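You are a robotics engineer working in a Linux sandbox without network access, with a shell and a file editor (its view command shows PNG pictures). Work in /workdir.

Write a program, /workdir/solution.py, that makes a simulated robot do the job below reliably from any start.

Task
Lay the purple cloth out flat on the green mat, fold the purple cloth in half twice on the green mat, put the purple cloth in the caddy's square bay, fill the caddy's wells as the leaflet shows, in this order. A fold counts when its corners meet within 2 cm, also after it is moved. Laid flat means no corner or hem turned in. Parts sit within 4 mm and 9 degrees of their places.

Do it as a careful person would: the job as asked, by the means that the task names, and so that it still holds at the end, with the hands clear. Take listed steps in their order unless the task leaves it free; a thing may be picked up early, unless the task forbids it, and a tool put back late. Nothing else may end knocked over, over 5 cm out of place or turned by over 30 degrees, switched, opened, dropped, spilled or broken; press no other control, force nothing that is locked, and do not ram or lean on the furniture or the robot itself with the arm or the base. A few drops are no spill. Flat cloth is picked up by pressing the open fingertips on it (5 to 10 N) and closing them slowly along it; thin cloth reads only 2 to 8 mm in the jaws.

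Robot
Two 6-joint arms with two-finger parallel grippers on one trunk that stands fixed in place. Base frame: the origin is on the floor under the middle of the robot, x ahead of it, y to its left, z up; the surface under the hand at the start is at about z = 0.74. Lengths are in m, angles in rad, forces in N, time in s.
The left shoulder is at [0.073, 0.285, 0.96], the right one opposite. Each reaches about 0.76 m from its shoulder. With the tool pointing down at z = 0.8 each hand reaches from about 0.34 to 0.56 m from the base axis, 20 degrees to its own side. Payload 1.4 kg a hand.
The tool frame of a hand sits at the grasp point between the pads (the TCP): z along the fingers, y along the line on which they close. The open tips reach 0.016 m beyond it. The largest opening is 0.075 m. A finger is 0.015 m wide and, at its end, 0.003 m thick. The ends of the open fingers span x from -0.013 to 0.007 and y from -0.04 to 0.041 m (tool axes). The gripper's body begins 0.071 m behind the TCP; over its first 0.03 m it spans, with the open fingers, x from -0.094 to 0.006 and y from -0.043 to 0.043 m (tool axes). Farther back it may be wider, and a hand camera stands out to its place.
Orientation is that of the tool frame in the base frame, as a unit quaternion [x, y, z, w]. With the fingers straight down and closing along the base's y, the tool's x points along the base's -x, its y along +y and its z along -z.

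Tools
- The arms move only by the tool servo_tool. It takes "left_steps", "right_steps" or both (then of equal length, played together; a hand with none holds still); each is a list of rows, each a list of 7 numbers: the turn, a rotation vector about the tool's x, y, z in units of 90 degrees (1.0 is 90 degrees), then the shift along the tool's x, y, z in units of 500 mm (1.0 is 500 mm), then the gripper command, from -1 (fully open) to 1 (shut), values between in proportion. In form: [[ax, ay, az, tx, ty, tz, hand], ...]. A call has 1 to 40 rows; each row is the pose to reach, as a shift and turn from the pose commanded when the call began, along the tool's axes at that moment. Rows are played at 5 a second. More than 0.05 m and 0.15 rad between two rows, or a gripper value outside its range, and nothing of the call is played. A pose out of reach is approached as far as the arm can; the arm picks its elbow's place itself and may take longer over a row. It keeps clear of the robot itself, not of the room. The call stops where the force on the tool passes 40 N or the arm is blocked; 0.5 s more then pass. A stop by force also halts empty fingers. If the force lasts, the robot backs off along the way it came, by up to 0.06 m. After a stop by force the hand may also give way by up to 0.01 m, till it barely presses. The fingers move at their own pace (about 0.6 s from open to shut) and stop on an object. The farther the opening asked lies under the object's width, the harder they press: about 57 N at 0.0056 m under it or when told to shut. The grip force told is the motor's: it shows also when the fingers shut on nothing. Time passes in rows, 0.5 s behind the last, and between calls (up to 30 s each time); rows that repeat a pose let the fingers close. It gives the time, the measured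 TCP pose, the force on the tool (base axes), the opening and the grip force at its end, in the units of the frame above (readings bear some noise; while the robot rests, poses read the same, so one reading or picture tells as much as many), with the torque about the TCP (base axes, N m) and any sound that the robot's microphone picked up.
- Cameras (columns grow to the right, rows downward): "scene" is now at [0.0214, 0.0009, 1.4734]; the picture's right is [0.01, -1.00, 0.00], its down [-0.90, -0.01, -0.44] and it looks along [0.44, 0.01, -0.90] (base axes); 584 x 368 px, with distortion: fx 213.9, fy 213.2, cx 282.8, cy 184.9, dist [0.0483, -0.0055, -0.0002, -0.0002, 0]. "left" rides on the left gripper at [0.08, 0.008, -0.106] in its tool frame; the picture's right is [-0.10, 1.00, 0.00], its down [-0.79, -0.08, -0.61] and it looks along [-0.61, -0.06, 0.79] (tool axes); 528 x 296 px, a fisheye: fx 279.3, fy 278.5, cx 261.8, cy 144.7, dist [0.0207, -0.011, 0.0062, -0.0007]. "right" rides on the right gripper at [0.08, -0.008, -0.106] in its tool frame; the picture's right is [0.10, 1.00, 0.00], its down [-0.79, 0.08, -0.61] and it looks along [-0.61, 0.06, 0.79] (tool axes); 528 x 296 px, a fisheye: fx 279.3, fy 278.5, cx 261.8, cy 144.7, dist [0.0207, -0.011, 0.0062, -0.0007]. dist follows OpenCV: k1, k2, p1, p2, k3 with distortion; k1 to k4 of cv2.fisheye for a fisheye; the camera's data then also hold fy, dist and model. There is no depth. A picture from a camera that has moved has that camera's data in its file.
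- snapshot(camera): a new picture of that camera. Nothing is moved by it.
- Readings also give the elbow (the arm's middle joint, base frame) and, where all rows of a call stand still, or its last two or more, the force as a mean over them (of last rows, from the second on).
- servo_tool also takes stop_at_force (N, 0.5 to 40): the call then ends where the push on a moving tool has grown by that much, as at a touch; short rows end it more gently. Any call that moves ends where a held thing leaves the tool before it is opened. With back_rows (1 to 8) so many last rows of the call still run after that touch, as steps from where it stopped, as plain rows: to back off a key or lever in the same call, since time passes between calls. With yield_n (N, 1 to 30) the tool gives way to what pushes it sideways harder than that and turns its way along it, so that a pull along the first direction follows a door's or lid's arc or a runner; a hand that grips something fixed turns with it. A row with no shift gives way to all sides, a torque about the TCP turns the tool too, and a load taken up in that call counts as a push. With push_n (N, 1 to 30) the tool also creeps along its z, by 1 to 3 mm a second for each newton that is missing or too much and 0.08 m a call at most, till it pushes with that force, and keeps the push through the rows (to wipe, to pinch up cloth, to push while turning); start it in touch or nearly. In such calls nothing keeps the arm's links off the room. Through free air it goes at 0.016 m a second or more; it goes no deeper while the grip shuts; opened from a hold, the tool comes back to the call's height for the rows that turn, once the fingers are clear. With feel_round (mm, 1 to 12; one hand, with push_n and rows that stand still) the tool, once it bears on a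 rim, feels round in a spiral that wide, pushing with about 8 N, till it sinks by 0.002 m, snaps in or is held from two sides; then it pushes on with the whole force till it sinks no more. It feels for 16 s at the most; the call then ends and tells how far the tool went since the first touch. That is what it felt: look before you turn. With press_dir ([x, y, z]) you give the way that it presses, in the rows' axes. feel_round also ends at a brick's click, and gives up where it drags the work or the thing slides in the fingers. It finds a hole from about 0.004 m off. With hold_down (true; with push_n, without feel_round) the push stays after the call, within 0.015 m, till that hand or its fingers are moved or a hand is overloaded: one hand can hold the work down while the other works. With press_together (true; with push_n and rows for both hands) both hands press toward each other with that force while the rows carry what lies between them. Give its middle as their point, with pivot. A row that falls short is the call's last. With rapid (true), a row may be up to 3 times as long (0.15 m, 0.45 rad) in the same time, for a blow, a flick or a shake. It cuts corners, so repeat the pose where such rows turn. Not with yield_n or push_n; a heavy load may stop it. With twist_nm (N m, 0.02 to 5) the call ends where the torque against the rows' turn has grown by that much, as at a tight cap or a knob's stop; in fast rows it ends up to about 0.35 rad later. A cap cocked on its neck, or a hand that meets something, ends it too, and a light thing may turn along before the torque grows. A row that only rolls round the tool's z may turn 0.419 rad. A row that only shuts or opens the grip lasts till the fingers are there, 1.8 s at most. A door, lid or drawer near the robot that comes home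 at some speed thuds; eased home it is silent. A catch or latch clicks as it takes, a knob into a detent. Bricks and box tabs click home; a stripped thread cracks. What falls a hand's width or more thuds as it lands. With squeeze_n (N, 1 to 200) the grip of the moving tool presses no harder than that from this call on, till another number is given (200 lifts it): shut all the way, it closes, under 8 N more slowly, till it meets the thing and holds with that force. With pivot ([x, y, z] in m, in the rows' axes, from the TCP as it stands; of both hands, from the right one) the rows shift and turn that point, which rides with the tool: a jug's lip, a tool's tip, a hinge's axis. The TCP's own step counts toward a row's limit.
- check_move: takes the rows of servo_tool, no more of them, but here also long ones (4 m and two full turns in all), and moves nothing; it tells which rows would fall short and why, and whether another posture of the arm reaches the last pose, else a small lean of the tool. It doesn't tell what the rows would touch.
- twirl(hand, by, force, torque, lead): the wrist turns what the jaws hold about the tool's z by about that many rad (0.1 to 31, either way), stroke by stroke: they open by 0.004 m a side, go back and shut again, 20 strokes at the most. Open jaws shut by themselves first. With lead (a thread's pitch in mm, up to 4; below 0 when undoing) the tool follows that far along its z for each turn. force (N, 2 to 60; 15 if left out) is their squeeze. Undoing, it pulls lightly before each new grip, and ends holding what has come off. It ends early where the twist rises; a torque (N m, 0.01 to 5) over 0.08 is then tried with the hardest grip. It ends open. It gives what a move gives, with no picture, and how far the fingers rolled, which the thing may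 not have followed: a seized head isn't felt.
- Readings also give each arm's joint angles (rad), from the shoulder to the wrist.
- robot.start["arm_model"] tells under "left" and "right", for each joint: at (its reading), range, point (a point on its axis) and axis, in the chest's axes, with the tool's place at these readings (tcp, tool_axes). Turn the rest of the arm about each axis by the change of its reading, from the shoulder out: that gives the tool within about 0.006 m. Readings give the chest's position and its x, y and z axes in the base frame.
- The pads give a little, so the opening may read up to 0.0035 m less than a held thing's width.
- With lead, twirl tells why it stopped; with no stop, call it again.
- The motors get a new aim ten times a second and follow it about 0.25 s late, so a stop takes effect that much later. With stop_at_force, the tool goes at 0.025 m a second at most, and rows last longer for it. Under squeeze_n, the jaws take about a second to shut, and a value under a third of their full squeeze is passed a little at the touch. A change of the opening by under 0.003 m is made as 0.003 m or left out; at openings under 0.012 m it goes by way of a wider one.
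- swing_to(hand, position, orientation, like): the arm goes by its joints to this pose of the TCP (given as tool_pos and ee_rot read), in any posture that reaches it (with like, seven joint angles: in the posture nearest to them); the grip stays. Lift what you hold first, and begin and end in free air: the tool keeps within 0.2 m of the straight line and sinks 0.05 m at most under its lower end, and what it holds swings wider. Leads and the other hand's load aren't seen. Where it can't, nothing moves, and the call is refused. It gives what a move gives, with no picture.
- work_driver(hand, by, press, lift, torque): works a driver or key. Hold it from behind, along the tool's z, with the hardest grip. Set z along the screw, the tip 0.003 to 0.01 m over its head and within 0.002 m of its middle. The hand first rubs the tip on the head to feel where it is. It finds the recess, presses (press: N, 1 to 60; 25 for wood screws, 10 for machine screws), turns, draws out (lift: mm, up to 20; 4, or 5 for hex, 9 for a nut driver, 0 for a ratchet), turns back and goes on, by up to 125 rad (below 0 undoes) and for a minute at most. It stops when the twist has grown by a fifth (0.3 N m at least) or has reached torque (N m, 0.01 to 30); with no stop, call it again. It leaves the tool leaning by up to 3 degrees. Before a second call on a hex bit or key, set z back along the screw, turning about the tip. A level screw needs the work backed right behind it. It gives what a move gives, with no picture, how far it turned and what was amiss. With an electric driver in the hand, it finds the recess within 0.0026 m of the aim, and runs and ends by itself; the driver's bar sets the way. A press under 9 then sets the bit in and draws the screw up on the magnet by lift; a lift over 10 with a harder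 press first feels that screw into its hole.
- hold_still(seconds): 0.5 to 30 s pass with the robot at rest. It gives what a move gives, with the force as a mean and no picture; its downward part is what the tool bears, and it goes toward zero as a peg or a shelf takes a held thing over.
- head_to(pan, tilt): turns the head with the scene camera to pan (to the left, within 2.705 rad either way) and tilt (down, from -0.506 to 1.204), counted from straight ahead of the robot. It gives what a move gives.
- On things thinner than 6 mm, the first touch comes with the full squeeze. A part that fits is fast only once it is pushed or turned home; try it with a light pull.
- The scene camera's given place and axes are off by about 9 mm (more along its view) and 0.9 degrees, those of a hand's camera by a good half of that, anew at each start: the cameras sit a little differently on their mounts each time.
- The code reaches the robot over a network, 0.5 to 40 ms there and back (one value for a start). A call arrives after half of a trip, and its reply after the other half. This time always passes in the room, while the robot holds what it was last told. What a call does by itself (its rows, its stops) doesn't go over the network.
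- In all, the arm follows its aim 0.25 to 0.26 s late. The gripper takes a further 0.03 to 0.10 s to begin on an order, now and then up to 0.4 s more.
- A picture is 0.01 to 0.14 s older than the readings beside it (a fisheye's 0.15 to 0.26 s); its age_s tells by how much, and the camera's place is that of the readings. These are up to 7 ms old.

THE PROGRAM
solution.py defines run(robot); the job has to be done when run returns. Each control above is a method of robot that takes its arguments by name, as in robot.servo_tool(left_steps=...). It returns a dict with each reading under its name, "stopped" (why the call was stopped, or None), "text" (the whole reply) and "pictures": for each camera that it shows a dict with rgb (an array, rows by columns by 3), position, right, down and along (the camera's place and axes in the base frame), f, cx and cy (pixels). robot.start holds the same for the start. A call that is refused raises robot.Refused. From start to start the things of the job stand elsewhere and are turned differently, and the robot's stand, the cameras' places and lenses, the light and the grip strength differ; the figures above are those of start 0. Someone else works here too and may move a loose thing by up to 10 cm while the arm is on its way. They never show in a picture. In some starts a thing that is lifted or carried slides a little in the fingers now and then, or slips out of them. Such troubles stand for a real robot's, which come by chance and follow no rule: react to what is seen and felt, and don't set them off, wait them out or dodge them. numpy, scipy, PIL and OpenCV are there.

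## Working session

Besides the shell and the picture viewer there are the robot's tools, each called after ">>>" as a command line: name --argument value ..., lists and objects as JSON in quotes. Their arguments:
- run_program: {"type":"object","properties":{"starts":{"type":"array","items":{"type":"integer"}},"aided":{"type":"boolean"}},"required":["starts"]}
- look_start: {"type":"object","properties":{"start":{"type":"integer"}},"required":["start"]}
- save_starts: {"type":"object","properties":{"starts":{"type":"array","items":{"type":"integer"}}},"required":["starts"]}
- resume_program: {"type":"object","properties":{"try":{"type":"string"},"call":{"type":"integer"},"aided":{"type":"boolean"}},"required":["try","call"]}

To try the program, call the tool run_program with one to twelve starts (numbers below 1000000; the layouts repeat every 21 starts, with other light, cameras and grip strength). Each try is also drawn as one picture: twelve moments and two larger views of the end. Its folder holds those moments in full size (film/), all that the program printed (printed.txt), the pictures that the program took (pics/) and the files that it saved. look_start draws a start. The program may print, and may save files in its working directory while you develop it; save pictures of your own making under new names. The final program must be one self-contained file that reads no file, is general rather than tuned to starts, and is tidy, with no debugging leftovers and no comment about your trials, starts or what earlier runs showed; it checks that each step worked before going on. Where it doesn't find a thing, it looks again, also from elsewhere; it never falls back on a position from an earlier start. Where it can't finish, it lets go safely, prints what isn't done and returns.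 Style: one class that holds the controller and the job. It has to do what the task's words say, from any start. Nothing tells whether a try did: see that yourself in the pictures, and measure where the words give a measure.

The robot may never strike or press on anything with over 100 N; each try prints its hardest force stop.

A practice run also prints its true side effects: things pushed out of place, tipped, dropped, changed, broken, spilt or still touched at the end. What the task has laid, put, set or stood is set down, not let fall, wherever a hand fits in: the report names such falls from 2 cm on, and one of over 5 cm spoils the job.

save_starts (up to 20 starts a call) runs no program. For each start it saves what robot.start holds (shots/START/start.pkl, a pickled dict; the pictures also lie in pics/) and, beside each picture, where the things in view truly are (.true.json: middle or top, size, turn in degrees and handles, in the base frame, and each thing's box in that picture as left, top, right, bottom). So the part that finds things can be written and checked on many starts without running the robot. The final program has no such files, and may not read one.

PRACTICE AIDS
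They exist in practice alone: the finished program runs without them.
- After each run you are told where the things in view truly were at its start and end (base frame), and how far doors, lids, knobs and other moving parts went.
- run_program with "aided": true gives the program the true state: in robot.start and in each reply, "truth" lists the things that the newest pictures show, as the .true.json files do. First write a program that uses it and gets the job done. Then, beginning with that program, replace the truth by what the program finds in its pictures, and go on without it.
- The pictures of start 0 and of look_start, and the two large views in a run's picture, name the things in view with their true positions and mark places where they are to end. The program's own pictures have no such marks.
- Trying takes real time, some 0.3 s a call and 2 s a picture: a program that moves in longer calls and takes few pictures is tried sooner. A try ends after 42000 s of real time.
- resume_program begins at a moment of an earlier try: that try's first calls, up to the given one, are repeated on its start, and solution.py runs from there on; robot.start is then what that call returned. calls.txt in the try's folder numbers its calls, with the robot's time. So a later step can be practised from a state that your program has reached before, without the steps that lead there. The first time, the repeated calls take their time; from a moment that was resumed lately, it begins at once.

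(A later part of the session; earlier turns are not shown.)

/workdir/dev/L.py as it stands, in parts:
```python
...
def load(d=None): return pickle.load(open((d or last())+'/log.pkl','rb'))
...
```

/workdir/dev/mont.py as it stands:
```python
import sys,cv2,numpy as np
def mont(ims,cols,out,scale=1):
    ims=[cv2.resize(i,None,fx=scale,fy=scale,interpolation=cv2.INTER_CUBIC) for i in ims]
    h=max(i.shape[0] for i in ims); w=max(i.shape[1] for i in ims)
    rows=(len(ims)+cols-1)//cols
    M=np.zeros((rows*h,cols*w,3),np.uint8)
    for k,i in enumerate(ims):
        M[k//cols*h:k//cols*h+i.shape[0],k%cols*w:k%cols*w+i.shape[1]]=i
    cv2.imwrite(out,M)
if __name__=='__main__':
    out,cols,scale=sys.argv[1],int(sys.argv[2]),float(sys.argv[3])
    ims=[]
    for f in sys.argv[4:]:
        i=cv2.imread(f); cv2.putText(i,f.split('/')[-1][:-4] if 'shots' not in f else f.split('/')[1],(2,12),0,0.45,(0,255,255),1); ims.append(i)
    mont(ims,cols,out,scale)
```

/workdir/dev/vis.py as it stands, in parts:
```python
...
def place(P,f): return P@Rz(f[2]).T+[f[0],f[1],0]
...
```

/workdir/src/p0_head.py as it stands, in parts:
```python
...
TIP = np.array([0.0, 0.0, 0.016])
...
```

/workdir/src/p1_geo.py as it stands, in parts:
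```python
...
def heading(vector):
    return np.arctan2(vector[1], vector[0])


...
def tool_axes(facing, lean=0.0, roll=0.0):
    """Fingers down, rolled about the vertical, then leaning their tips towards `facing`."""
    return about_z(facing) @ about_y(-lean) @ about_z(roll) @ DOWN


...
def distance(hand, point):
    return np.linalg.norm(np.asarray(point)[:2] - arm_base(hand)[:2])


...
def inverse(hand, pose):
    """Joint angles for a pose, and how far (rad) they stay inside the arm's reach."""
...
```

```bash
cd /workdir; cat src/p3_ctl.py dev/devtools.py dev/cl.py dev/e4.py dev/L.py dev/show.py
```

```text
class Packer:
    """Controls the two arms and does the job with them."""

    def __init__(self, robot):
        self.robot = robot
        self.reply = robot.start
        self.aim = {hand: self.read_pose(hand) for hand in SIDE}
        self.opening = {hand: FULL_OPENING for hand in SIDE}
        self.errors = {hand: np.zeros(len(ARM_SPREAD)) for hand in SIDE}
        self.mount = {hand: camera_on_tool(hand, np.zeros(6)) for hand in SIDE}
        self.sightings = {hand: [] for hand in SIDE}
        self.scene_change = np.zeros(6)
        self.mat = None
        self.caddy = None
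        self.filled = []

    # ---- Moving the arms ---------------------------------------------------------------
    def read_pose(self, hand):
        return (np.array(self.reply[hand + "_tool_pos"], float),
                Rotation.from_quat(self.reply[hand + "_ee_rot"]).as_matrix())

    def pose(self, hand):
        """The tool's true pose, as far as it is known."""
        return true_pose(hand, inverse(hand, self.read_pose(hand))[0], self.errors[hand])

    def width(self, hand):
        return self.reply[hand + "_gripper_width"]

    def reading_for(self, hand, pose):
        """The pose that the arm has to read for its tool to be truly at `pose`."""
        reading = pose
        for _ in range(3):
            q = inverse(hand, reading)[0]
            read, true = forward(hand, q), true_pose(hand, q, self.errors[hand])
            reading = pose[0] + read[0] - true[0], read[1] @ true[1].T @ pose[1]
        return reading

    def margin(self, hand, pose):
        return inverse(hand, self.reading_for(hand, pose))[1]

    def play(self, paths, openings=None, **options):
        """Plays equally long lists of readings, one for each hand that moves."""
        count = len(next(iter(paths.values())))
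        widths = {hand: np.broadcast_to((openings or {}).get(hand, self.opening[hand]), count) for hand in paths}
        for first in range(0, count, 40):
            steps, last = {}, min(first + 40, count) - 1
            for hand, path in paths.items():
                point, axes = self.aim[hand]
                steps[hand + "_steps"] = [
                    np.r_[turn_of(axes.T @ path[i][1]) / (np.pi / 2), axes.T @ (path[i][0] - point) / 0.5,
                          np.clip(1 - 2 * widths[hand][i] / FULL_OPENING, -1, 1)].tolist()
                    for i in range(first, last + 1)]
            self.reply = self.robot.servo_tool(**steps, **options)
            cut_short = self.reply["stopped"] or any("out of reach" in key for key in self.reply)
            for hand, path in paths.items():
                self.aim[hand] = self.read_pose(hand) if cut_short else path[last]
                self.opening[hand] = float(widths[hand][last])
            if cut_short:
                return False
        return True

    def timed(self, routes, step):
        """Rows along routes of readings, the hands passing their n-th waypoints together."""
        rows, last = {hand: [] for hand in routes}, dict(self.aim)
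        for stage in zip(*routes.values()):
            goals = dict(zip(routes, stage))
            count = max(1, *(int(np.ceil(max(np.linalg.norm(goal[0] - last[hand][0]) / step,
                                             np.linalg.norm(turn_of(last[hand][1].T @ goal[1])) / min(0.14, 6 * step))))
                             for hand, goal in goals.items()))
            for hand, goal in goals.items():
                rows[hand] += [between(last[hand], goal, (i + 1) / count) for i in range(count)]
                last[hand] = goal
        return rows

    def follow(self, routes, step=0.03, openings=None, rest=0, **options):
        """Moves the hands in straight lines through their true poses."""
        rows = self.timed({hand: [self.reading_for(hand, pose) for pose in route]
                           for hand, route in routes.items()}, step)
        return self.play({hand: path + path[-1:] * rest for hand, path in rows.items()}, openings, **options)

    def swing(self, goals, openings=None, rest=0):
        """Moves the hands through free air, each joint turning evenly."""
        ends = {hand: (inverse(hand, self.aim[hand])[0], inverse(hand, self.reading_for(hand, goal))[0])
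                for hand, goal in goals.items()}
        count = 1
        while True:
            rows = {hand: [forward(hand, q)[:2] for q in np.linspace(*ends[hand], count + 1)[1:]] for hand in goals}
            if all(np.linalg.norm(b[0] - a[0]) < 0.046 and np.linalg.norm(turn_of(a[1].T @ b[1])) < 0.145
                   for hand, path in rows.items() for a, b in zip([self.aim[hand]] + path, path)):
                return self.play({hand: path + path[-1:] * rest for hand, path in rows.items()}, openings)
            count += 1
            if count > 80:
                raise Trouble("an arm cannot find its way")

    def settle(self, goals, tolerance=0.0015, tries=4):
        """Works off what the joints' friction leaves between the tools and their true goals."""
        for _ in range(tries):
            rows = {}
            for hand, goal in goals.items():
                now, aim = self.pose(hand), self.aim[hand]
                miss, twist = goal[0] - now[0], turn_of(goal[1] @ now[1].T)
                if np.linalg.norm(miss) > tolerance or np.linalg.norm(twist) > 12 * tolerance:
                    rows[hand] = [(aim[0] + miss, turn(twist) @ aim[1])]
            if not rows:
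                return
            self.play(self.timed(rows, 0.02))

    def grip(self, openings, rows=1, **options):
        widths = {hand: np.linspace(self.opening[hand], end, rows + 1)[1:] for hand, end in openings.items()}
        return self.play({hand: [self.aim[hand]] * rows for hand in openings}, widths, **options)

    def park(self, *hands):
        """Takes the hands out of the scene camera's sight, lifting them clear first."""
        hands = hands or tuple(SIDE)
        self.rise(*hands)
        self.swing({hand: (arm_base(hand) + [0.02, 0.23 * SIDE[hand], 0.03], tool_axes(1.48 * SIDE[hand], 0.1))
                    for hand in hands}, {hand: FULL_OPENING for hand in hands})

    def rise(self, *hands, z=0.93):
        routes = {}
        for hand in hands:
            point, axes = self.pose(hand)
            inward = unit(at_height(arm_base(hand) - point, 0))
            goals = ((at_height(point, z) + back * inward, axes) for back in np.arange(0, 0.1, 0.005))
            goal = next((goal for goal in goals if self.margin(hand, goal) > 0.02), None)
            if point[2] < z - 0.01 and goal:
                routes[hand] = [goal]
        if routes:
            self.follow(routes, 0.04)

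    # ---- Looking -----------------------------------------------------------------------
    def snapshot(self, camera):
        return make_view(self.robot.snapshot(camera=camera)["pictures"][camera])

    def landmarks(self, eye, reach, caddy=True):
        edges = mat_edges(self.mat)
        if caddy and self.caddy is not None and reach < 8 and np.linalg.norm(eye[:2] - self.caddy[:2]) < 0.42:
            edges += caddy_edges(self.caddy, eye, [i for i in range(len(WELLS)) if i not in self.filled])
        return edges

    def scene(self):
        """A picture from the head, registered on the mat."""
        view = self.snapshot("scene")
        given = view.pose

        def pose_for(change):
            return compose(given, nudged((np.zeros(3), np.eye(3)), self.scene_change + change))

        change, _, count = fit_edges(view, pose_for, lambda eye, reach: mat_edges(self.mat),
                                     np.array([0.002] * 3 + [0.004] * 3), (4, 2.5))
        view.pose = pose_for(change if count > 30 else np.zeros(6))
        return view

    def look(self, hand, learn=True, caddy=True):
        """A picture from a resting hand, registered on the mat and the caddy."""
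        self.reply = self.robot.hold_still(seconds=0.5)
        view = self.snapshot(hand)
        self.register(hand, view, learn, caddy)
        return view

    def register(self, hand, view, learn=True, caddy=True, coarse=False):
        mount = self.mount[hand]
        if not hasattr(view, "joints"):
            read_axes = view.pose[1] @ camera_on_tool(hand, np.zeros(6))[1].T
            view.joints = inverse(hand, (self.read_pose(hand)[0], read_axes))[0]
            view.opening = self.width(hand)
        view.hidden = np.maximum(view.hidden, hand_mask(view, mount, view.opening))
        tool = true_pose(hand, view.joints, self.errors[hand])
        spread, reaches = np.array([0.0025] * 3 + [0.007] * 3), (7, 4, 2.5)
        if coarse:
            spread, reaches = np.array([0.015] * 3 + [0.05] * 3), (45, 30, 18, 10, 6, 3, 2.5)
        change, weight, view.support = fit_edges(
            view, lambda change: compose(nudged(tool, change), mount),
            lambda eye, reach: self.landmarks(eye, reach, caddy), spread, reaches)
        view.tool = nudged(tool, change)
        view.pose = compose(view.tool, mount)
        if learn and view.support >= 25:
            certainty = np.linalg.inv(4 * np.linalg.inv(weight + np.diag(spread ** -2.0) / 50)
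                                      + np.diag([0.0008] * 3 + [0.002] * 3) ** 2)
            self.sightings[hand].append((view.joints, view.tool, np.linalg.cholesky(certainty).T))
            self.fit_arm(hand)

    def fit_arm(self, hand):
        errors = self.errors[hand]
        for _ in range(3):
            slopes, misses = [np.diag(1 / ARM_SPREAD)], [-errors / ARM_SPREAD]
            for q, seen, weight in self.sightings[hand][-40:]:
                pose, slope = true_pose(hand, q, errors, slopes=True)
                miss = weight @ np.r_[seen[0] - pose[0], turn_of(seen[1] @ pose[1].T)]
                trust = 1 / np.sqrt(1 + miss @ miss / 12)
                slopes.append(trust * weight @ slope)
                misses.append(trust * miss)
            errors = errors + np.linalg.lstsq(np.concatenate(slopes), np.concatenate(misses), rcond=None)[0]
        self.errors[hand] = errors

    def viewpoint(self, hand, target, away=0.3, roll=0.0, lowest=0.88, slant=None):
        """A reachable pose from which the hand's camera sees `target` just clear of the fingertips."""
        facing, options = bearing(hand, target), []
        eye, lens = self.mount[hand]
        sight = unit(lens @ [0, -0.27, 1])
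        for lean in np.arange(-0.7, 0.75, 0.05):
            for extra in np.arange(0, 0.2, 0.02):
                axes = tool_axes(facing, lean, roll)
                point = target - axes @ (eye + (away + extra) * sight)
                if point[2] >= lowest and point[0] > 0.2 and distance(hand, point) > 0.17 and inverse(hand, (point, axes))[1] > 0.15:
                    tilt = np.arccos(-(axes @ sight)[2])
                    options.append((abs(tilt - (slant or 0)) + 3 * extra, len(options), (point, axes)))
                    break
        return min(options)[2] if options else None

    def find_mat(self):
        """Turns the head till the mat is found, then centres it between mat and caddy."""
        for pan in (0.0, 0.6, -0.6):
            self.reply = self.robot.head_to(pan=pan, tilt=1.0)
            view = self.snapshot("scene")
            steps = np.arange(-1.0, 1.0, 0.004)
            points = grid((0, 0, 0), steps[steps > 0.05], steps, MAT_Z)
            green = cv2.morphologyEx((sample(view.green, project(view, points)) > 0.5).astype(np.uint8),
                                     cv2.MORPH_OPEN, np.ones((5, 5), np.uint8))
            count, labels, stats, _ = cv2.connectedComponentsWithStats(green)
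            if count < 2 or stats[1:, 4].max() * 0.004 ** 2 < 0.08:
                continue
            patch = points[labels == 1 + stats[1:, 4].argmax()]
            yaw = wrap(np.radians(cv2.minAreaRect(patch[:, :2].astype(np.float32))[2]), np.pi / 2)
            square = local(patch, (0, 0, yaw))
            middle = place([square[:, 0].max() - MAT_HALF, square[:, 1].min() + MAT_HALF, 0], (0, 0, yaw))
            self.mat = np.r_[middle[:2], yaw]
            focus = place([0, -0.2, TABLE_Z], self.mat)
            self.reply = self.robot.head_to(pan=float(heading(focus)), tilt=1.0)
            self.reply = self.robot.hold_still(seconds=0.5)
            view = self.snapshot("scene")
            given, frame = view.pose, self.mat

            def pose_for(change):
                eye, axes = compose(given, nudged((np.zeros(3), np.eye(3)), change))
                moved = frame + change[6:]
                return place(local(eye, moved), frame), about_z(-change[8]) @ axes

            change, _, count = fit_edges(view, pose_for, lambda eye, reach: mat_edges(frame),
                                         np.array([0.007] * 3 + [0.01] * 3 + [0.05, 0.05, 0.1]), (12, 7, 4, 2.5))
            if count > 60:
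                self.mat, self.scene_change = frame + change[6:], change[:6]
                return
        raise Trouble("the green mat is not to be seen")

    def calibrate(self, hand):
        """Learns how the camera sits on the hand and how the arm errs, from views of the mat."""
        corner = place([-0.08, -0.1 if hand == "left" else -0.22, MAT_Z], self.mat)
        shots = [(corner, 0.36, 0.0, 0.6), (corner, 0.36, 1.0, 0.6), (corner, 0.36, -1.0, 0.6),
                 (place([0.18, -0.2, MAT_Z], self.mat), 0.3, 0.0, 0.8),
                 (place([0.16, 0.16 if hand == "left" else -0.2, MAT_Z], self.mat), 0.3, 0.5 * SIDE[hand], 0.5),
                 (place([-0.15, -0.2, MAT_Z], self.mat), 0.3, -0.4, 0.3)]
        views = []
        for target, away, roll, slant in shots:
            pose = self.viewpoint(hand, target, away, roll, 0.9, slant)
            if pose is not None:
                self.swing({hand: pose}, {hand: 0.0 if len(views) % 2 else FULL_OPENING}, rest=2)
                view = self.snapshot(hand)
                read_axes = view.pose[1] @ camera_on_tool(hand, np.zeros(6))[1].T
                view.joints, view.opening = inverse(hand, (self.read_pose(hand)[0], read_axes))[0], self.width(hand)
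                views.append(view)
        shift, spread = np.zeros(6), np.array([0.004] * 3 + [0.006] * 3)
        for reach in (22, 12, 6, 3, 2):
            matches = [(view, *match_edges(view, finger_edges(view.opening), reach, camera_on_tool(hand, shift)))
                       for view in views]

            def misfit(trial):
                mount = camera_on_tool(hand, trial)
                return np.concatenate([((project(view, points, mount) - pixels) * normals).sum(1) * 4 / reach
                                       for view, points, pixels, normals in matches] + [trial / spread])

            shift = least_squares(misfit, shift, loss="soft_l1", x_scale=spread).x
        self.mount[hand] = camera_on_tool(hand, shift)
        for coarse in (True, True, False):
            self.sightings[hand] = []
            for view in views:
                self.register(hand, view, caddy=False, coarse=coarse)
        if len(self.sightings[hand]) < 3:
            raise Trouble(f"the {hand} hand's camera does not find the mat")
        return views

# ======== development harness ========
import pickle, os, sys, time, traceback
np.set_printoptions(precision=4,suppress=True,linewidth=170)
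_dbg=open('dbg.txt','w') if not globals().get('OFFLINE') else sys.stdout
def D(*a): print(*a,file=_dbg,flush=True)
class Spy:
    def __init__(s,robot): s.r=robot; s.start=robot.start; s.Refused=robot.Refused; s.n=0; s.pics=[]; s.truth={}; s.take(robot.start); s.job=None
    def take(s,r):
        for t in r.get('truth') or []: s.truth[t['name']]=t
    def __getattr__(s,k):
        def f(**a):
            r=getattr(s.r,k)(**a); s.n+=1; s.take(r)
            if k=='snapshot': s.pics.append(dict(n=s.n,cam=a['camera'],pic=r['pictures'][a['camera']],reply={k:v for k,v in s.job.reply.items() if k!='pictures'},truth=r.get('truth')))
            elif r.get('stopped') or any('out of reach' in x for x in r): D('  !',s.n,k,r.get('stopped'),[(x,r[x]) for x in r if 'out of reach' in x])
            return r
        return f
def state(j): return {k:v for k,v in j.__dict__.items() if k not in('robot','reply')}
def mark(j,tag):
    pickle.dump(state(j),open(f'state_{tag}.pkl','wb')); D('MARK',tag,'call',j.robot.n,'t',j.reply['t'])
def restore(j,path):
    j.__dict__.update(pickle.load(open(path,'rb')))
def keep(j,view,tag=''):
    j.robot.pics[-1].update(pose=view.pose,tag=tag,hidden=view.hidden>0,tool=getattr(view,'tool',None),mat=j.mat,caddy=j.caddy); return view
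def true_mat(j):
    T=j.robot.truth; m=np.array(T['green mat']['top']); d=np.array(T["caddy's square bay"]['top'])-m
    if not hasattr(j,'tm'): j.tm=np.r_[m[:2],heading(d)-np.arctan2(-.479,.030)]
    return j.tm
def mine(j,P): return place(local(P,true_mat(j)),j.mat)
def cloth(j,tag=''):
    keep(j,j.scene(),tag); c=j.robot.truth.get('purple cloth')
    if c: D(tag,'corners',np.round(local(c['own_corners'],true_mat(j))*1e3).astype(int).tolist(),'open',c['lies_open'],'top',c['top_z']); return mine(j,c['own_corners'])
def run(robot):
    spy=Spy(robot); j=Packer(spy); spy.job=j
    try: experiment(j)
    except Exception: D(traceback.format_exc()); print(traceback.format_exc()[-600:])
    pickle.dump(spy.pics,open('log.pkl','wb')); mark(j,'end')
def best_axes(j,hand,tip,closing,z=(0.745,0.83),maxlean=.75,want=.1,flip=None):
    """closing: heading of the closing line (mod pi)"""
    f=bearing(hand,tip); out=[]
    for k in range(-2,3):
        x=closing-np.pi/2+k*np.pi
        if abs(x-f)>2.2 or (flip is not None and np.sign(x-f)!=flip): continue
        for lean in np.arange(-.3,maxlean,.05):
            R=tool_axes(f,lean,x-f)
            if min(j.margin(hand,(at_height(tip,zz)-R@TIP,R)) for zz in z)>want: out.append((abs(lean)+.05*abs(x-f),len(out),R,lean,x-f))
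    o=min(out); D('axes',hand,'lean %.2f roll %.2f'%o[3:]); return o[2]
def tp(tip,R): return (np.array(tip)-R@TIP,R)
def rep(j,h,tag=''):
    p,R=j.pose(h); D(tag,h,'tip',np.round(local(p+R@TIP,j.mat)*1e3,1),'w %.4f'%j.width(h),'F',j.reply[h+'_force'],'ff',j.reply[h+'_finger_force'],'aim-read',np.round((j.aim[h][0]-j.read_pose(h)[0])*1e3,1))
def pinch(j,h,tip,R,w=.04,force=5,z=.746,look=True,n=8):
    j.swing({h:tp(at_height(tip,.85),R)},{h:w})
    j.follow({h:[tp(at_height(tip,.78),R)]}); j.settle({h:tp(at_height(tip,.78),R)})
    if look: keep(j,j.look(h),h+' above')
    j.follow({h:[tp(at_height(tip,z),R)]},.01); rep(j,h,'down')
    j.play({h:[j.aim[h]]*(6+n+3)},{h:np.r_[[w]*6,np.linspace(w,0,n),0,0,0]},push_n=force); rep(j,h,'pinched')
    D([ (k,v) for k,v in j.reply.items() if not k.startswith(('left_','right_','chest','head','text','truth','pictures','right joints','left joints'))])
    p,R2=j.pose(h)
    j.follow({h:[tp(at_height(tip,.785),R)]},.01); rep(j,h,'lifted')
    if look: keep(j,j.look(h),h+' pinched')
def experiment(j):
    restore(j,'/workdir/runs/006_start10/state_cal.pkl')
    j.robot.truth.update({t['name']:t for t in pickle.load(open('/workdir/runs/006_start10/log.pkl','rb'))[-1]['truth']})
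    A,B,C,Dd=cloth(j,'start')
    u=unit(at_height(A-B,0)); n=np.cross(UP,u)
    a=A-.012*u+.012*n; b=B+.015*u+.004*n
    Ra=best_axes(j,'right',a,heading(n)); pinch(j,'right',a,Ra); cloth(j,'A')
    Rb=best_axes(j,'left',b,heading(n)); pinch(j,'left',b,Rb); cloth(j,'B')
    mark(j,'pinched')
    for k,(z,ang,c) in enumerate([(.86,0,(-.12,-.29)),(.95,-.4,(-.12,-.28)),(1.05,-.9,(-.14,-.22)),(1.08,-1.22,(-.14,-.1))]):
        d=about_z(ang)@u*.13; m=place([*c,z],j.mat)
        G={'right':m+d,'left':m-d}; P={}
        for h in G:
            R=best_axes(j,h,G[h],heading(n)+ang,z=(z,),maxlean=1.2); P[h]=[tp(G[h],R)]
        j.follow(P,.02); cloth(j,'up%d'%k); rep(j,'left'); rep(j,'right')
    keep(j,j.look('left',learn=False),'L'); keep(j,j.look('right',learn=False),'R')
import glob,json,sys,os
OFFLINE=True
for f in sorted(glob.glob('/workdir/src/p*.py'))+['/workdir/dev/devtools.py']: exec(compile(open(f).read(),f,'exec'))
sys.path.insert(0,'/workdir/dev')
from mont import mont
def bgr(i): return np.ascontiguousarray(i[...,::-1])
def dots(img,uv,col=(0,255,255),r=1):
    for u in np.reshape(uv,(-1,2)):
        if np.abs(u).max()<4000: cv2.circle(img,(int(u[0]*16),int(u[1]*16)),int(r*10),col,-1,cv2.LINE_AA,4)
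    return img
def last(n=0): return sorted(glob.glob('/workdir/runs/*_start*'),key=os.path.getmtime)[-1-n]
def load(d=None): return pickle.load(open((d or last())+'/log.pkl','rb'))
def vw(e):
    v=make_view(e['pic']); v.pose=e.get('pose',v.pose)
    if 'hidden' in e: v.hidden=e['hidden'].astype(np.float32)
    return v
def label(i,t): cv2.putText(i,str(t),(2,12),0,.45,(0,255,255),1); return i
# show.py rundir cols scale [tag filter]: tagged pictures; scene pictures are cropped to the mat
from L import *
d=sys.argv[1];d=last() if d=='-' else d;ims=[]
for e in load(d):
    if not e.get('tag') or (len(sys.argv)>4 and not any(k in e['tag'] for k in sys.argv[4:])): continue
    i=bgr(e['pic']['rgb'])
    if e['cam']=='scene':
        v=vw(e);c=project(v,place([-.03,-.12,.8],e['mat']));k=296/(v.focal[0]*.72)
        i=cv2.warpAffine(i,np.array([[k,0,264-k*c[0]],[0,k,148-k*c[1]]]),(528,296),flags=cv2.INTER_CUBIC)
    else: i=np.ascontiguousarray(i[::-1,::-1])
    ims.append(label(i,e['tag']))
mont(ims,int(sys.argv[2]),'/workdir/view/a.png',float(sys.argv[3]))
```

```bash
cd /workdir; ls runs/007_start10 runs/006_start10 shots/10 shots/10/pics 2>/dev/null; cat runs/007_start10/dbg.txt; cat dev/e3.py; nproc; free -g; python3 -c "import mujoco" ; pip list 2>/dev/null | head -40
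```

```text
runs/006_start10:
calls.txt
dbg.txt
film.png
log.pkl
printed.txt
solution.py
state_cal.pkl
state_end.pkl

runs/007_start10:
calls.txt
dbg.txt
film.png
log.pkl
printed.txt
solution.py
state_end.pkl
state_pinched.pkl

shots/10:
pics
start.pkl

shots/10/pics:
000_left.json
000_left.png
000_left.true.json
000_right.json
000_right.png
000_right.true.json
000_scene.json
000_scene.png
000_scene.true.json
start corners [[40, -346, 762], [-230, -248, 766], [-173, -256, 748], [117, -254, 743]] open 0.43 top 0.766
axes right lean 0.45 roll -0.97
down right tip [  35.9 -327.6  757. ] w 0.0396 F [1.6, 1.3, 0.0] ff 0.0 aim-read [ -2.6  -3.1 -11.2]
pinched right tip [  68.5 -302.3  745.8] w 0.0068 F [-4.0, -3.0, 7.6] ff 24.7 aim-read [-35.2 -25.6  -1.8]
[('stopped', None), ('t', 75.8)]
lifted right tip [  63.1 -305.9  751.9] w 0.0068 F [4.4, 2.6, 1.0] ff 23.9 aim-read [-30.3 -23.   31.5]
A corners [[68, -326, 779], [-208, -270, 765], [-151, -273, 748], [133, -251, 744]] open 0.4 top 0.779
axes left lean -0.00 roll 0.25
down left tip [-210.9 -250.9  750.9] w 0.0400 F [0.2, -0.7, 1.2] ff 0.1 aim-read [-3.3  1.7 -4.9]
pinched left tip [-210.6 -251.6  740.1] w 0.0018 F [-1.3, 0.4, 5.2] ff 54.2 aim-read [-3.5  2.5  6. ]
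[('stopped', None), ('t', 90.4)]
lifted left tip [-219.1 -246.9  760.6] w 0.0018 F [0.3, 0.1, -1.3] ff 54.0 aim-read [ 4.3 -2.3 24.5]
B corners [[68, -326, 779], [-208, -252, 790], [-154, -266, 751], [133, -251, 744]] open 0.4 top 0.79
MARK pinched call 23 t 92.8
axes right lean 0.35 roll -0.99
axes left lean -0.00 roll 0.29
up0 corners [[26, -343, 828], [-231, -250, 870], [-181, -266, 808], [80, -307, 743]] open 0.35 top 0.87
 left tip [-240.7 -245.6  839.3] w 0.0018 F [1.8, -0.3, -1.3] ff 54.0 aim-read [-1.4  0.4 20.9]
 right tip [  18.3 -324.   802.6] w 0.0066 F [1.6, 1.1, -1.9] ff 22.9 aim-read [-17.5 -10.3  56.7]
axes right lean 0.20 roll 1.77
axes left lean -0.00 roll -0.32
  ! 26 servo_tool None [('right hand out of reach, approached as far as the arm can', "row 3 (row 3: the arm can't take that pose from this posture; short by 0.004 m and 0.105 rad)")]
up1 corners [[23, -343, 857], [-233, -245, 878], [-182, -264, 819], [59, -336, 743]] open 0.31 top 0.878
 left tip [-243.  -238.1  847.6] w 0.0018 F [-0.4, 0.3, -1.3] ff 54.4 aim-read [0. 0. 0.]
 right tip [  19.4 -326.1  830.7] w 0.0066 F [1.3, 0.1, -1.1] ff 22.9 aim-read [0. 0. 0.]
axes right lean 0.40 roll 1.14
axes left lean 0.25 roll -1.16
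up2 corners [[-110, -324, 1060], [-184, -113, 1079], [-177, -207, 1007], [-73, -281, 948]] open 0.19 top 1.081
 left tip [-178.5 -101.3 1047.7] w 0.0018 F [0.6, -2.1, -2.0] ff 53.8 aim-read [-2.3  4.5  2.3]
 right tip [ -98.4 -336.  1036.7] w 0.0066 F [3.8, 4.7, 2.3] ff 22.1 aim-read [-1.3 -7.4 13. ]
axes right lean 0.75 roll 0.61
axes left lean 0.35 roll -1.86
up3 corners [[-153, -220, 1094], [-153, 7, 1111], [-176, -81, 1027], [-118, -163, 984]] open 0.19 top 1.111
 left tip [-142.3   23.  1081.5] w 0.0018 F [-1.7, -1.6, -2.9] ff 54.2 aim-read [ 2.5  6.5 -1.6]
 right tip [-143.7 -224.4 1066.5] w 0.0066 F [3.2, 6.3, 2.8] ff 23.1 aim-read [ 3.1 -6.  13.2]
MARK end call 35 t 103.8
def experiment(j):
    j.park(); j.find_mat(); D('mat',j.mat,true_mat(j),j.scene_change)
    for h in SIDE:
        t=time.time(); V=j.calibrate(h); D(h,[v.support for v in V],np.round(j.errors[h]*1e3).astype(int),j.mount[h][0],time.time()-t)
        for q,seen,w in j.sightings[h]:
            p=true_pose(h,q,j.errors[h]); D('   ',(seen[0]-p[0])*1e3,turn_of(seen[1]@p[1].T)*1e3)
        j.park(h)
    cloth(j,'start'); mark(j,'cal')
2
               total        used        free      shared  buff/cache   available
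Mem:               3           0           3           0           0           3
Swap:              0           0           0
```

View /workdir/start0/pics/000_scene.png

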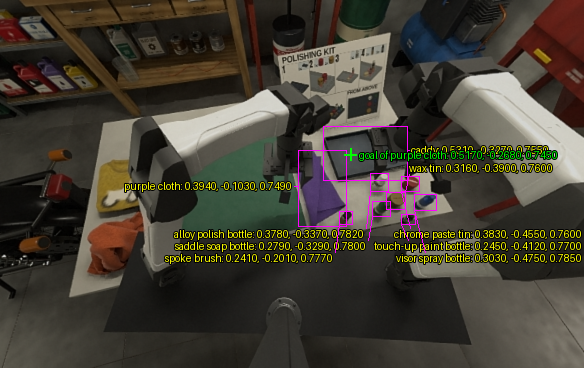

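```bash
cd /workdir/dev; python3 show.py /workdir/runs/007_start10 3 1.0; python3 - <<'E'
import json
t=json.load(open('/workdir/shots/10/pics/000_scene.true.json'))
for x in (t if isinstance(t,list) else t['things']): print(x)
E
```

```text
{'name': 'purple cloth', 'centre': [0.482, 0.069, 0.749], 'corners': [[0.652, 0.096, 0.743], [0.311, 0.131, 0.758], [0.356, -0.01, 0.753], [0.648, 0.034, 0.743]], 'top_z': 0.766, 'own_corners': [[0.571, 0.008, 0.762], [0.306, 0.12, 0.766], [0.362, 0.109, 0.748], [0.652, 0.096, 0.743]], 'lies_open': 0.43, 'box': [272, 153, 326, 234]}
{'name': 'green mat', 'top': [0.548, 0.356, 0.741], 'size': [0.44, 0.44], 'yaw': -93.0}
{'name': "caddy's square bay", 'top': [0.554, -0.123, 0.745], 'size': [0.185, 0.185], 'yaw': -93.0}
{'name': 'wax tin', 'centre': [0.314, -0.125, 0.76], 'size': [0.05, 0.05, 0.04], 'yaw': -27.0, 'tilt': 0, 'foot_top_z': [0.74, 0.78], 'box': [349, 241, 369, 262]}
{'name': 'chrome paste tin', 'centre': [0.35, -0.248, 0.76], 'size': [0.044, 0.044, 0.04], 'yaw': -39.0, 'tilt': 0, 'foot_top_z': [0.74, 0.78], 'box': [393, 240, 414, 260]}
{'name': 'alloy polish bottle', 'centre': [0.312, -0.05, 0.782], 'size': [0.038, 0.038, 0.085], 'yaw': 32.0, 'tilt': 0, 'foot_top_z': [0.74, 0.825], 'box': [325, 234, 341, 254]}
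{'name': 'touch-up paint bottle', 'centre': [0.354, -0.328, 0.77], 'size': [0.022, 0.022, 0.06], 'yaw': 153.0, 'tilt': 0, 'foot_top_z': [0.74, 0.8], 'box': [425, 249, 443, 262]}
{'name': 'visor spray bottle', 'centre': [0.404, -0.327, 0.785], 'size': [0.03, 0.03, 0.09], 'yaw': -62.0, 'tilt': 0, 'foot_top_z': [0.74, 0.83], 'box': [423, 227, 448, 247]}
{'name': 'saddle soap bottle', 'centre': [0.417, -0.05, 0.78], 'size': [0.034, 0.034, 0.08], 'yaw': 150.0, 'tilt': 0, 'foot_top_z': [0.74, 0.82], 'box': [330, 203, 344, 222]}
{'name': 'spoke brush', 'centre': [0.394, -0.154, 0.777], 'size': [0.026, 0.026, 0.075], 'yaw': 117.0, 'tilt': 0, 'foot_top_z': [0.74, 0.815], 'box': [364, 217, 380, 235]}
{'name': 'caddy', 'centre': [0.551, -0.184, 0.755], 'size': [0.315, 0.193, 0.03], 'yaw': -93.0, 'tilt': 0, 'foot_top_z': [0.74, 0.77], 'box': [329, 155, 434, 229]}
{'name': 'polishing kit leaflet', 'centre': [0.779, -0.16, 0.873], 'size': [0.42, 0.193, 0.265], 'yaw': -96.0, 'tilt': 0, 'foot_top_z': [0.74, 1.005], 'box': [317, 56, 483, 166]}
```

View /workdir/view/a.png

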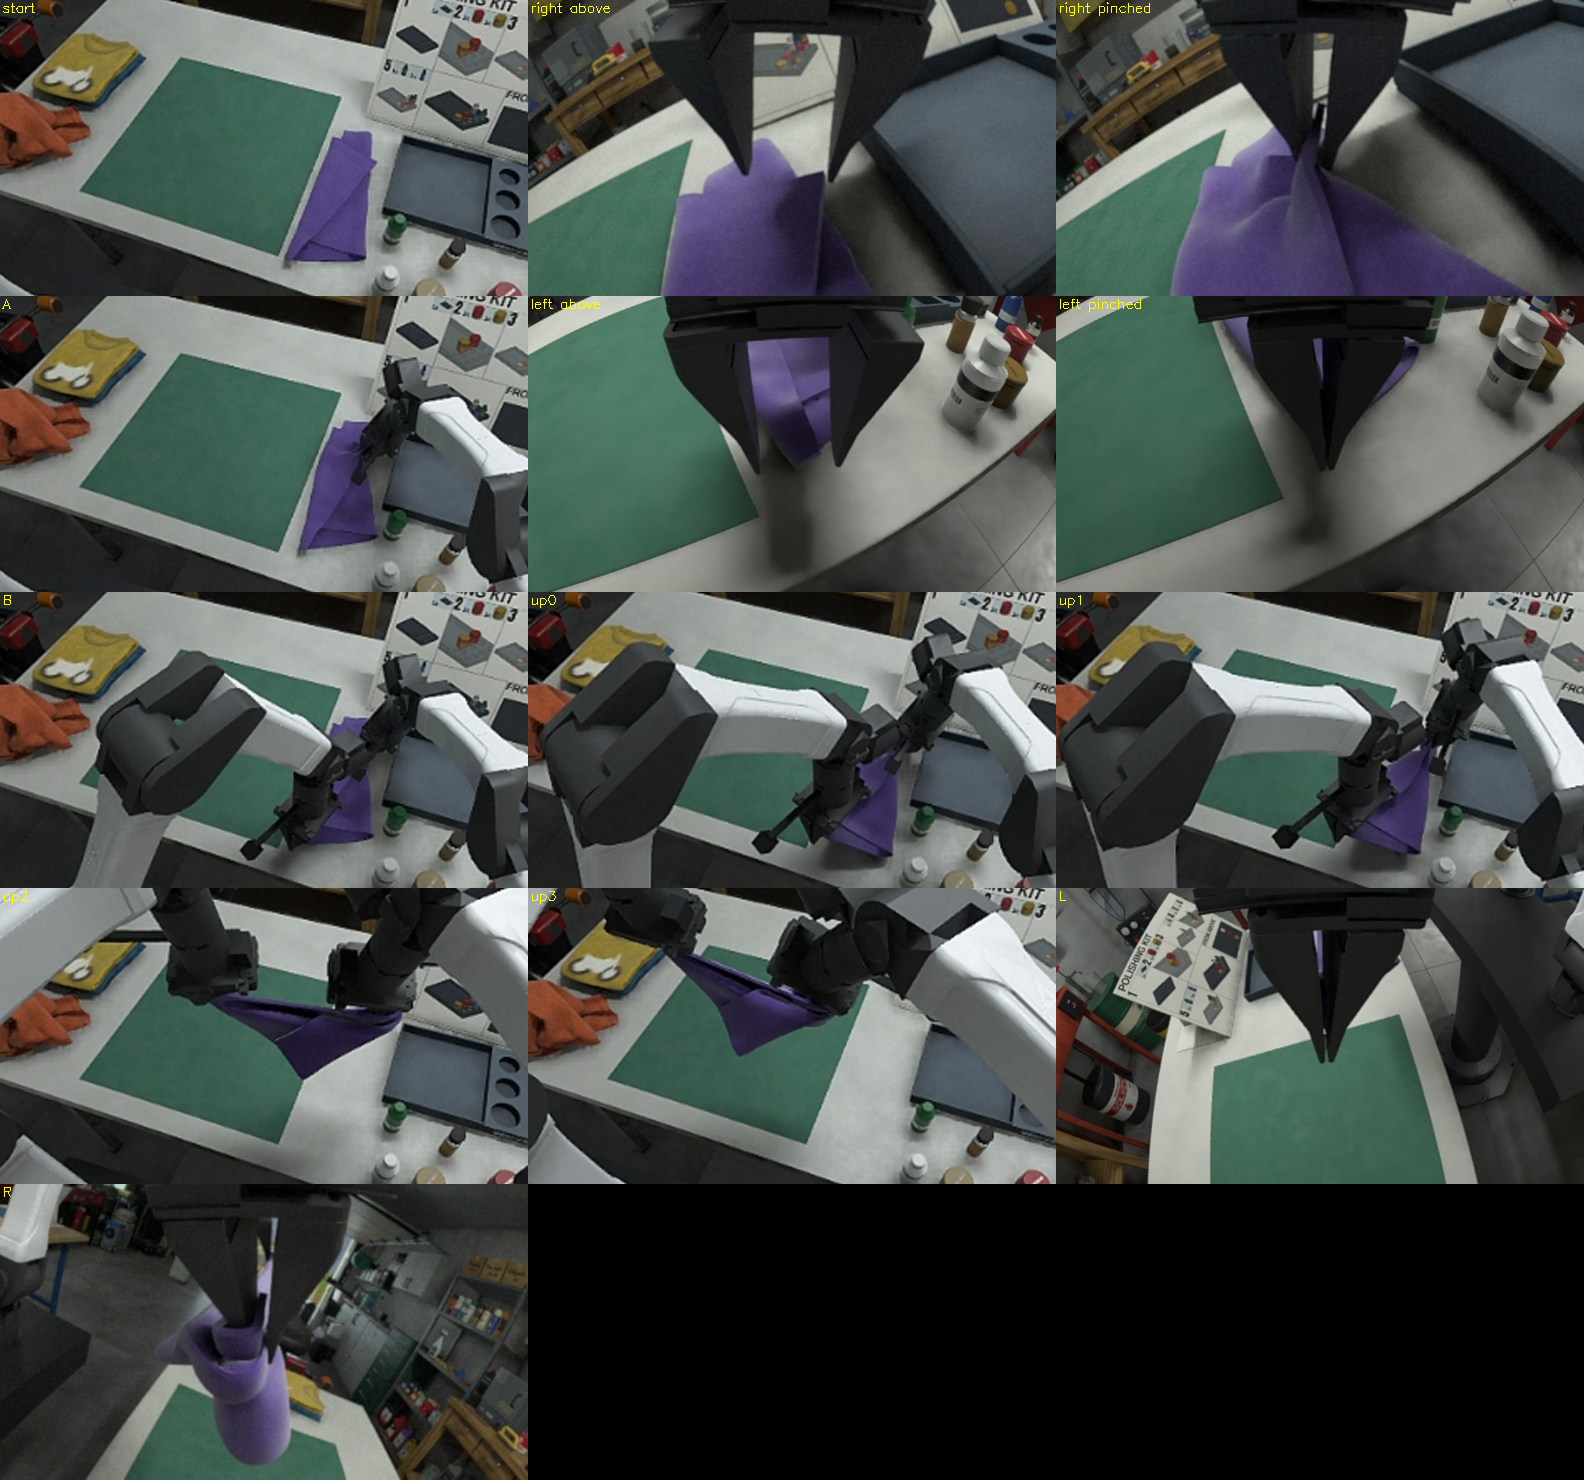

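```bash
cd /workdir/dev; cat > lay.py <<'E'
from L import *
def truth(s):
    t=json.load(open(f'/workdir/shots/{s}/pics/000_scene.true.json'))
    return {x['name']:x for x in (t if isinstance(t,list) else t['things'])}
def matof(s):
    T=truth(s); m=np.array(T['green mat']['top']); d=np.array(T["caddy's square bay"]['top'])-m
    return np.r_[m[:2],heading(d)-np.arctan2(-.479,.030)]
if __name__=='__main__':
  for s in range(21):
    try: m=matof(s)
    except Exception as e: m=matof(s+21)
    P=lambda x,y: place([x,y,0],m)
    print(s,np.round(m,2),'R: nr %.2f mr %.2f fr %.2f nl %.2f nm %.2f'%tuple(distance('right',P(*p)) for p in[(-.21,-.21),(-.06,-.21),(.09,-.21),(-.21,.09),(-.21,-.06)]),' L: nr %.2f fr %.2f nl %.2f fl %.2f bay %.2f'%tuple(distance('left',P(*p)) for p in[(-.21,-.21),(.09,-.21),(-.21,.09),(.09,.09),(.03,-.479)]),'Rbay %.2f'%distance('right',P(.03,-.479)), 'nl x %.2f'%P(-.21,.09)[0])
  for roll in (0,.8,1.57):
    o=[]
    for lean in np.arange(0,1.4,.2):
        R=tool_axes(0,lean,roll); r=max(x for x in np.arange(.2,.9,.005) if inverse('right',(np.array([.06+x,-.3,.745])-R@TIP,R))[1]>.05); o.append(round(r,3))
    print(roll,o)
E
python3 lay.py
```

```text
0 [0.38 0.19 0.24] R: nr 0.29 mr 0.41 fr 0.55 nl 0.54 nm 0.40  L: nr 0.40 fr 0.54 nl 0.11 fl 0.38 bay 0.73 Rbay 0.46 nl x 0.15
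1 [0.44 0.09 0.11] R: nr 0.25 mr 0.39 fr 0.53 nl 0.48 nm 0.35  L: nr 0.49 fr 0.64 nl 0.22 fl 0.48 bay 0.83 Rbay 0.47 nl x 0.22
2 [0.55 0.3  0.01] R: nr 0.48 mr 0.58 fr 0.70 nl 0.74 nm 0.61  L: nr 0.35 fr 0.62 nl 0.29 fl 0.58 bay 0.71 Rbay 0.54 nl x 0.34
3 [ 0.63  0.31 -0.12] R: nr 0.54 mr 0.64 fr 0.75 nl 0.82 nm 0.68  L: nr 0.38 fr 0.67 nl 0.40 fl 0.68 bay 0.72 Rbay 0.56 nl x 0.44
4 [ 0.6   0.34 -0.24] R: nr 0.56 mr 0.62 fr 0.71 nl 0.85 nm 0.71  L: nr 0.31 fr 0.61 nl 0.40 fl 0.66 bay 0.63 Rbay 0.49 nl x 0.42
5 [0.48 0.32 0.22] R: nr 0.46 mr 0.58 fr 0.71 nl 0.69 nm 0.57  L: nr 0.35 fr 0.58 nl 0.21 fl 0.51 bay 0.71 Rbay 0.58 nl x 0.26
6 [ 0.46  0.08 -0.04] R: nr 0.26 mr 0.38 fr 0.51 nl 0.51 nm 0.38  L: nr 0.46 fr 0.65 nl 0.24 fl 0.52 bay 0.82 Rbay 0.43 nl x 0.26
7 [0.44 0.38 0.23] R: nr 0.48 mr 0.59 fr 0.71 nl 0.73 nm 0.60  L: nr 0.29 fr 0.53 nl 0.19 fl 0.48 bay 0.65 Rbay 0.56 nl x 0.22
8 [ 0.5   0.39 -0.05] R: nr 0.54 mr 0.61 fr 0.70 nl 0.83 nm 0.68  L: nr 0.24 fr 0.53 nl 0.30 fl 0.56 bay 0.59 Rbay 0.49 nl x 0.29
9 [0.34 0.35 0.55] R: nr 0.42 mr 0.55 fr 0.70 nl 0.62 nm 0.51  L: nr 0.32 fr 0.47 nl 0.05 fl 0.35 bay 0.65 Rbay 0.61 nl x 0.11
10 [ 0.55  0.36 -0.05] R: nr 0.53 mr 0.61 fr 0.72 nl 0.81 nm 0.67  L: nr 0.30 fr 0.59 nl 0.32 fl 0.60 bay 0.65 Rbay 0.52 nl x 0.34
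11 [0.55 0.08 0.11] R: nr 0.34 mr 0.48 fr 0.63 nl 0.53 nm 0.42  L: nr 0.54 fr 0.73 nl 0.31 fl 0.58 bay 0.90 Rbay 0.58 nl x 0.33
12 [ 0.48  0.07 -0.02] R: nr 0.26 mr 0.39 fr 0.53 nl 0.51 nm 0.38  L: nr 0.48 fr 0.67 nl 0.25 fl 0.53 bay 0.84 Rbay 0.46 nl x 0.27
13 [0.5  0.06 0.13] R: nr 0.29 mr 0.43 fr 0.58 nl 0.48 nm 0.36  L: nr 0.54 fr 0.71 nl 0.28 fl 0.53 bay 0.89 Rbay 0.54 nl x 0.28
14 [0.56 0.34 0.02] R: nr 0.51 mr 0.61 fr 0.73 nl 0.78 nm 0.64  L: nr 0.34 fr 0.61 nl 0.31 fl 0.60 bay 0.69 Rbay 0.56 nl x 0.35
15 [ 0.61  0.34 -0.12] R: nr 0.55 mr 0.63 fr 0.74 nl 0.83 nm 0.69  L: nr 0.34 fr 0.64 nl 0.38 fl 0.66 bay 0.68 Rbay 0.54 nl x 0.41
16 [0.51 0.11 0.12] R: nr 0.32 mr 0.46 fr 0.60 nl 0.53 nm 0.41  L: nr 0.50 fr 0.68 nl 0.26 fl 0.53 bay 0.85 Rbay 0.54 nl x 0.29
17 [ 0.57  0.38 -0.12] R: nr 0.57 mr 0.64 fr 0.74 nl 0.85 nm 0.71  L: nr 0.30 fr 0.60 nl 0.37 fl 0.63 bay 0.63 Rbay 0.53 nl x 0.38
18 [0.44 0.12 0.08] R: nr 0.27 mr 0.39 fr 0.53 nl 0.52 nm 0.38  L: nr 0.45 fr 0.62 nl 0.20 fl 0.47 bay 0.80 Rbay 0.45 nl x 0.22
19 [0.35 0.33 0.61] R: nr 0.41 mr 0.55 fr 0.70 nl 0.58 nm 0.48  L: nr 0.36 fr 0.50 nl 0.07 fl 0.35 bay 0.69 Rbay 0.64 nl x 0.13
20 [0.51 0.1  0.19] R: nr 0.33 mr 0.47 fr 0.62 nl 0.51 nm 0.40  L: nr 0.53 fr 0.70 nl 0.27 fl 0.53 bay 0.87 Rbay 0.57 nl x 0.29
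0 [np.float64(0.485), np.float64(0.535), np.float64(0.585), np.float64(0.635), np.float64(0.68), np.float64(0.72), np.float64(0.745)]
0.8 [np.float64(0.495), np.float64(0.545), np.float64(0.6), np.float64(0.645), np.float64(0.69), np.float64(0.725), np.float64(0.745)]
1.57 [np.float64(0.525), np.float64(0.575), np.float64(0.625), np.float64(0.67), np.float64(0.71), np.float64(0.735), np.float64(0.75)]
```

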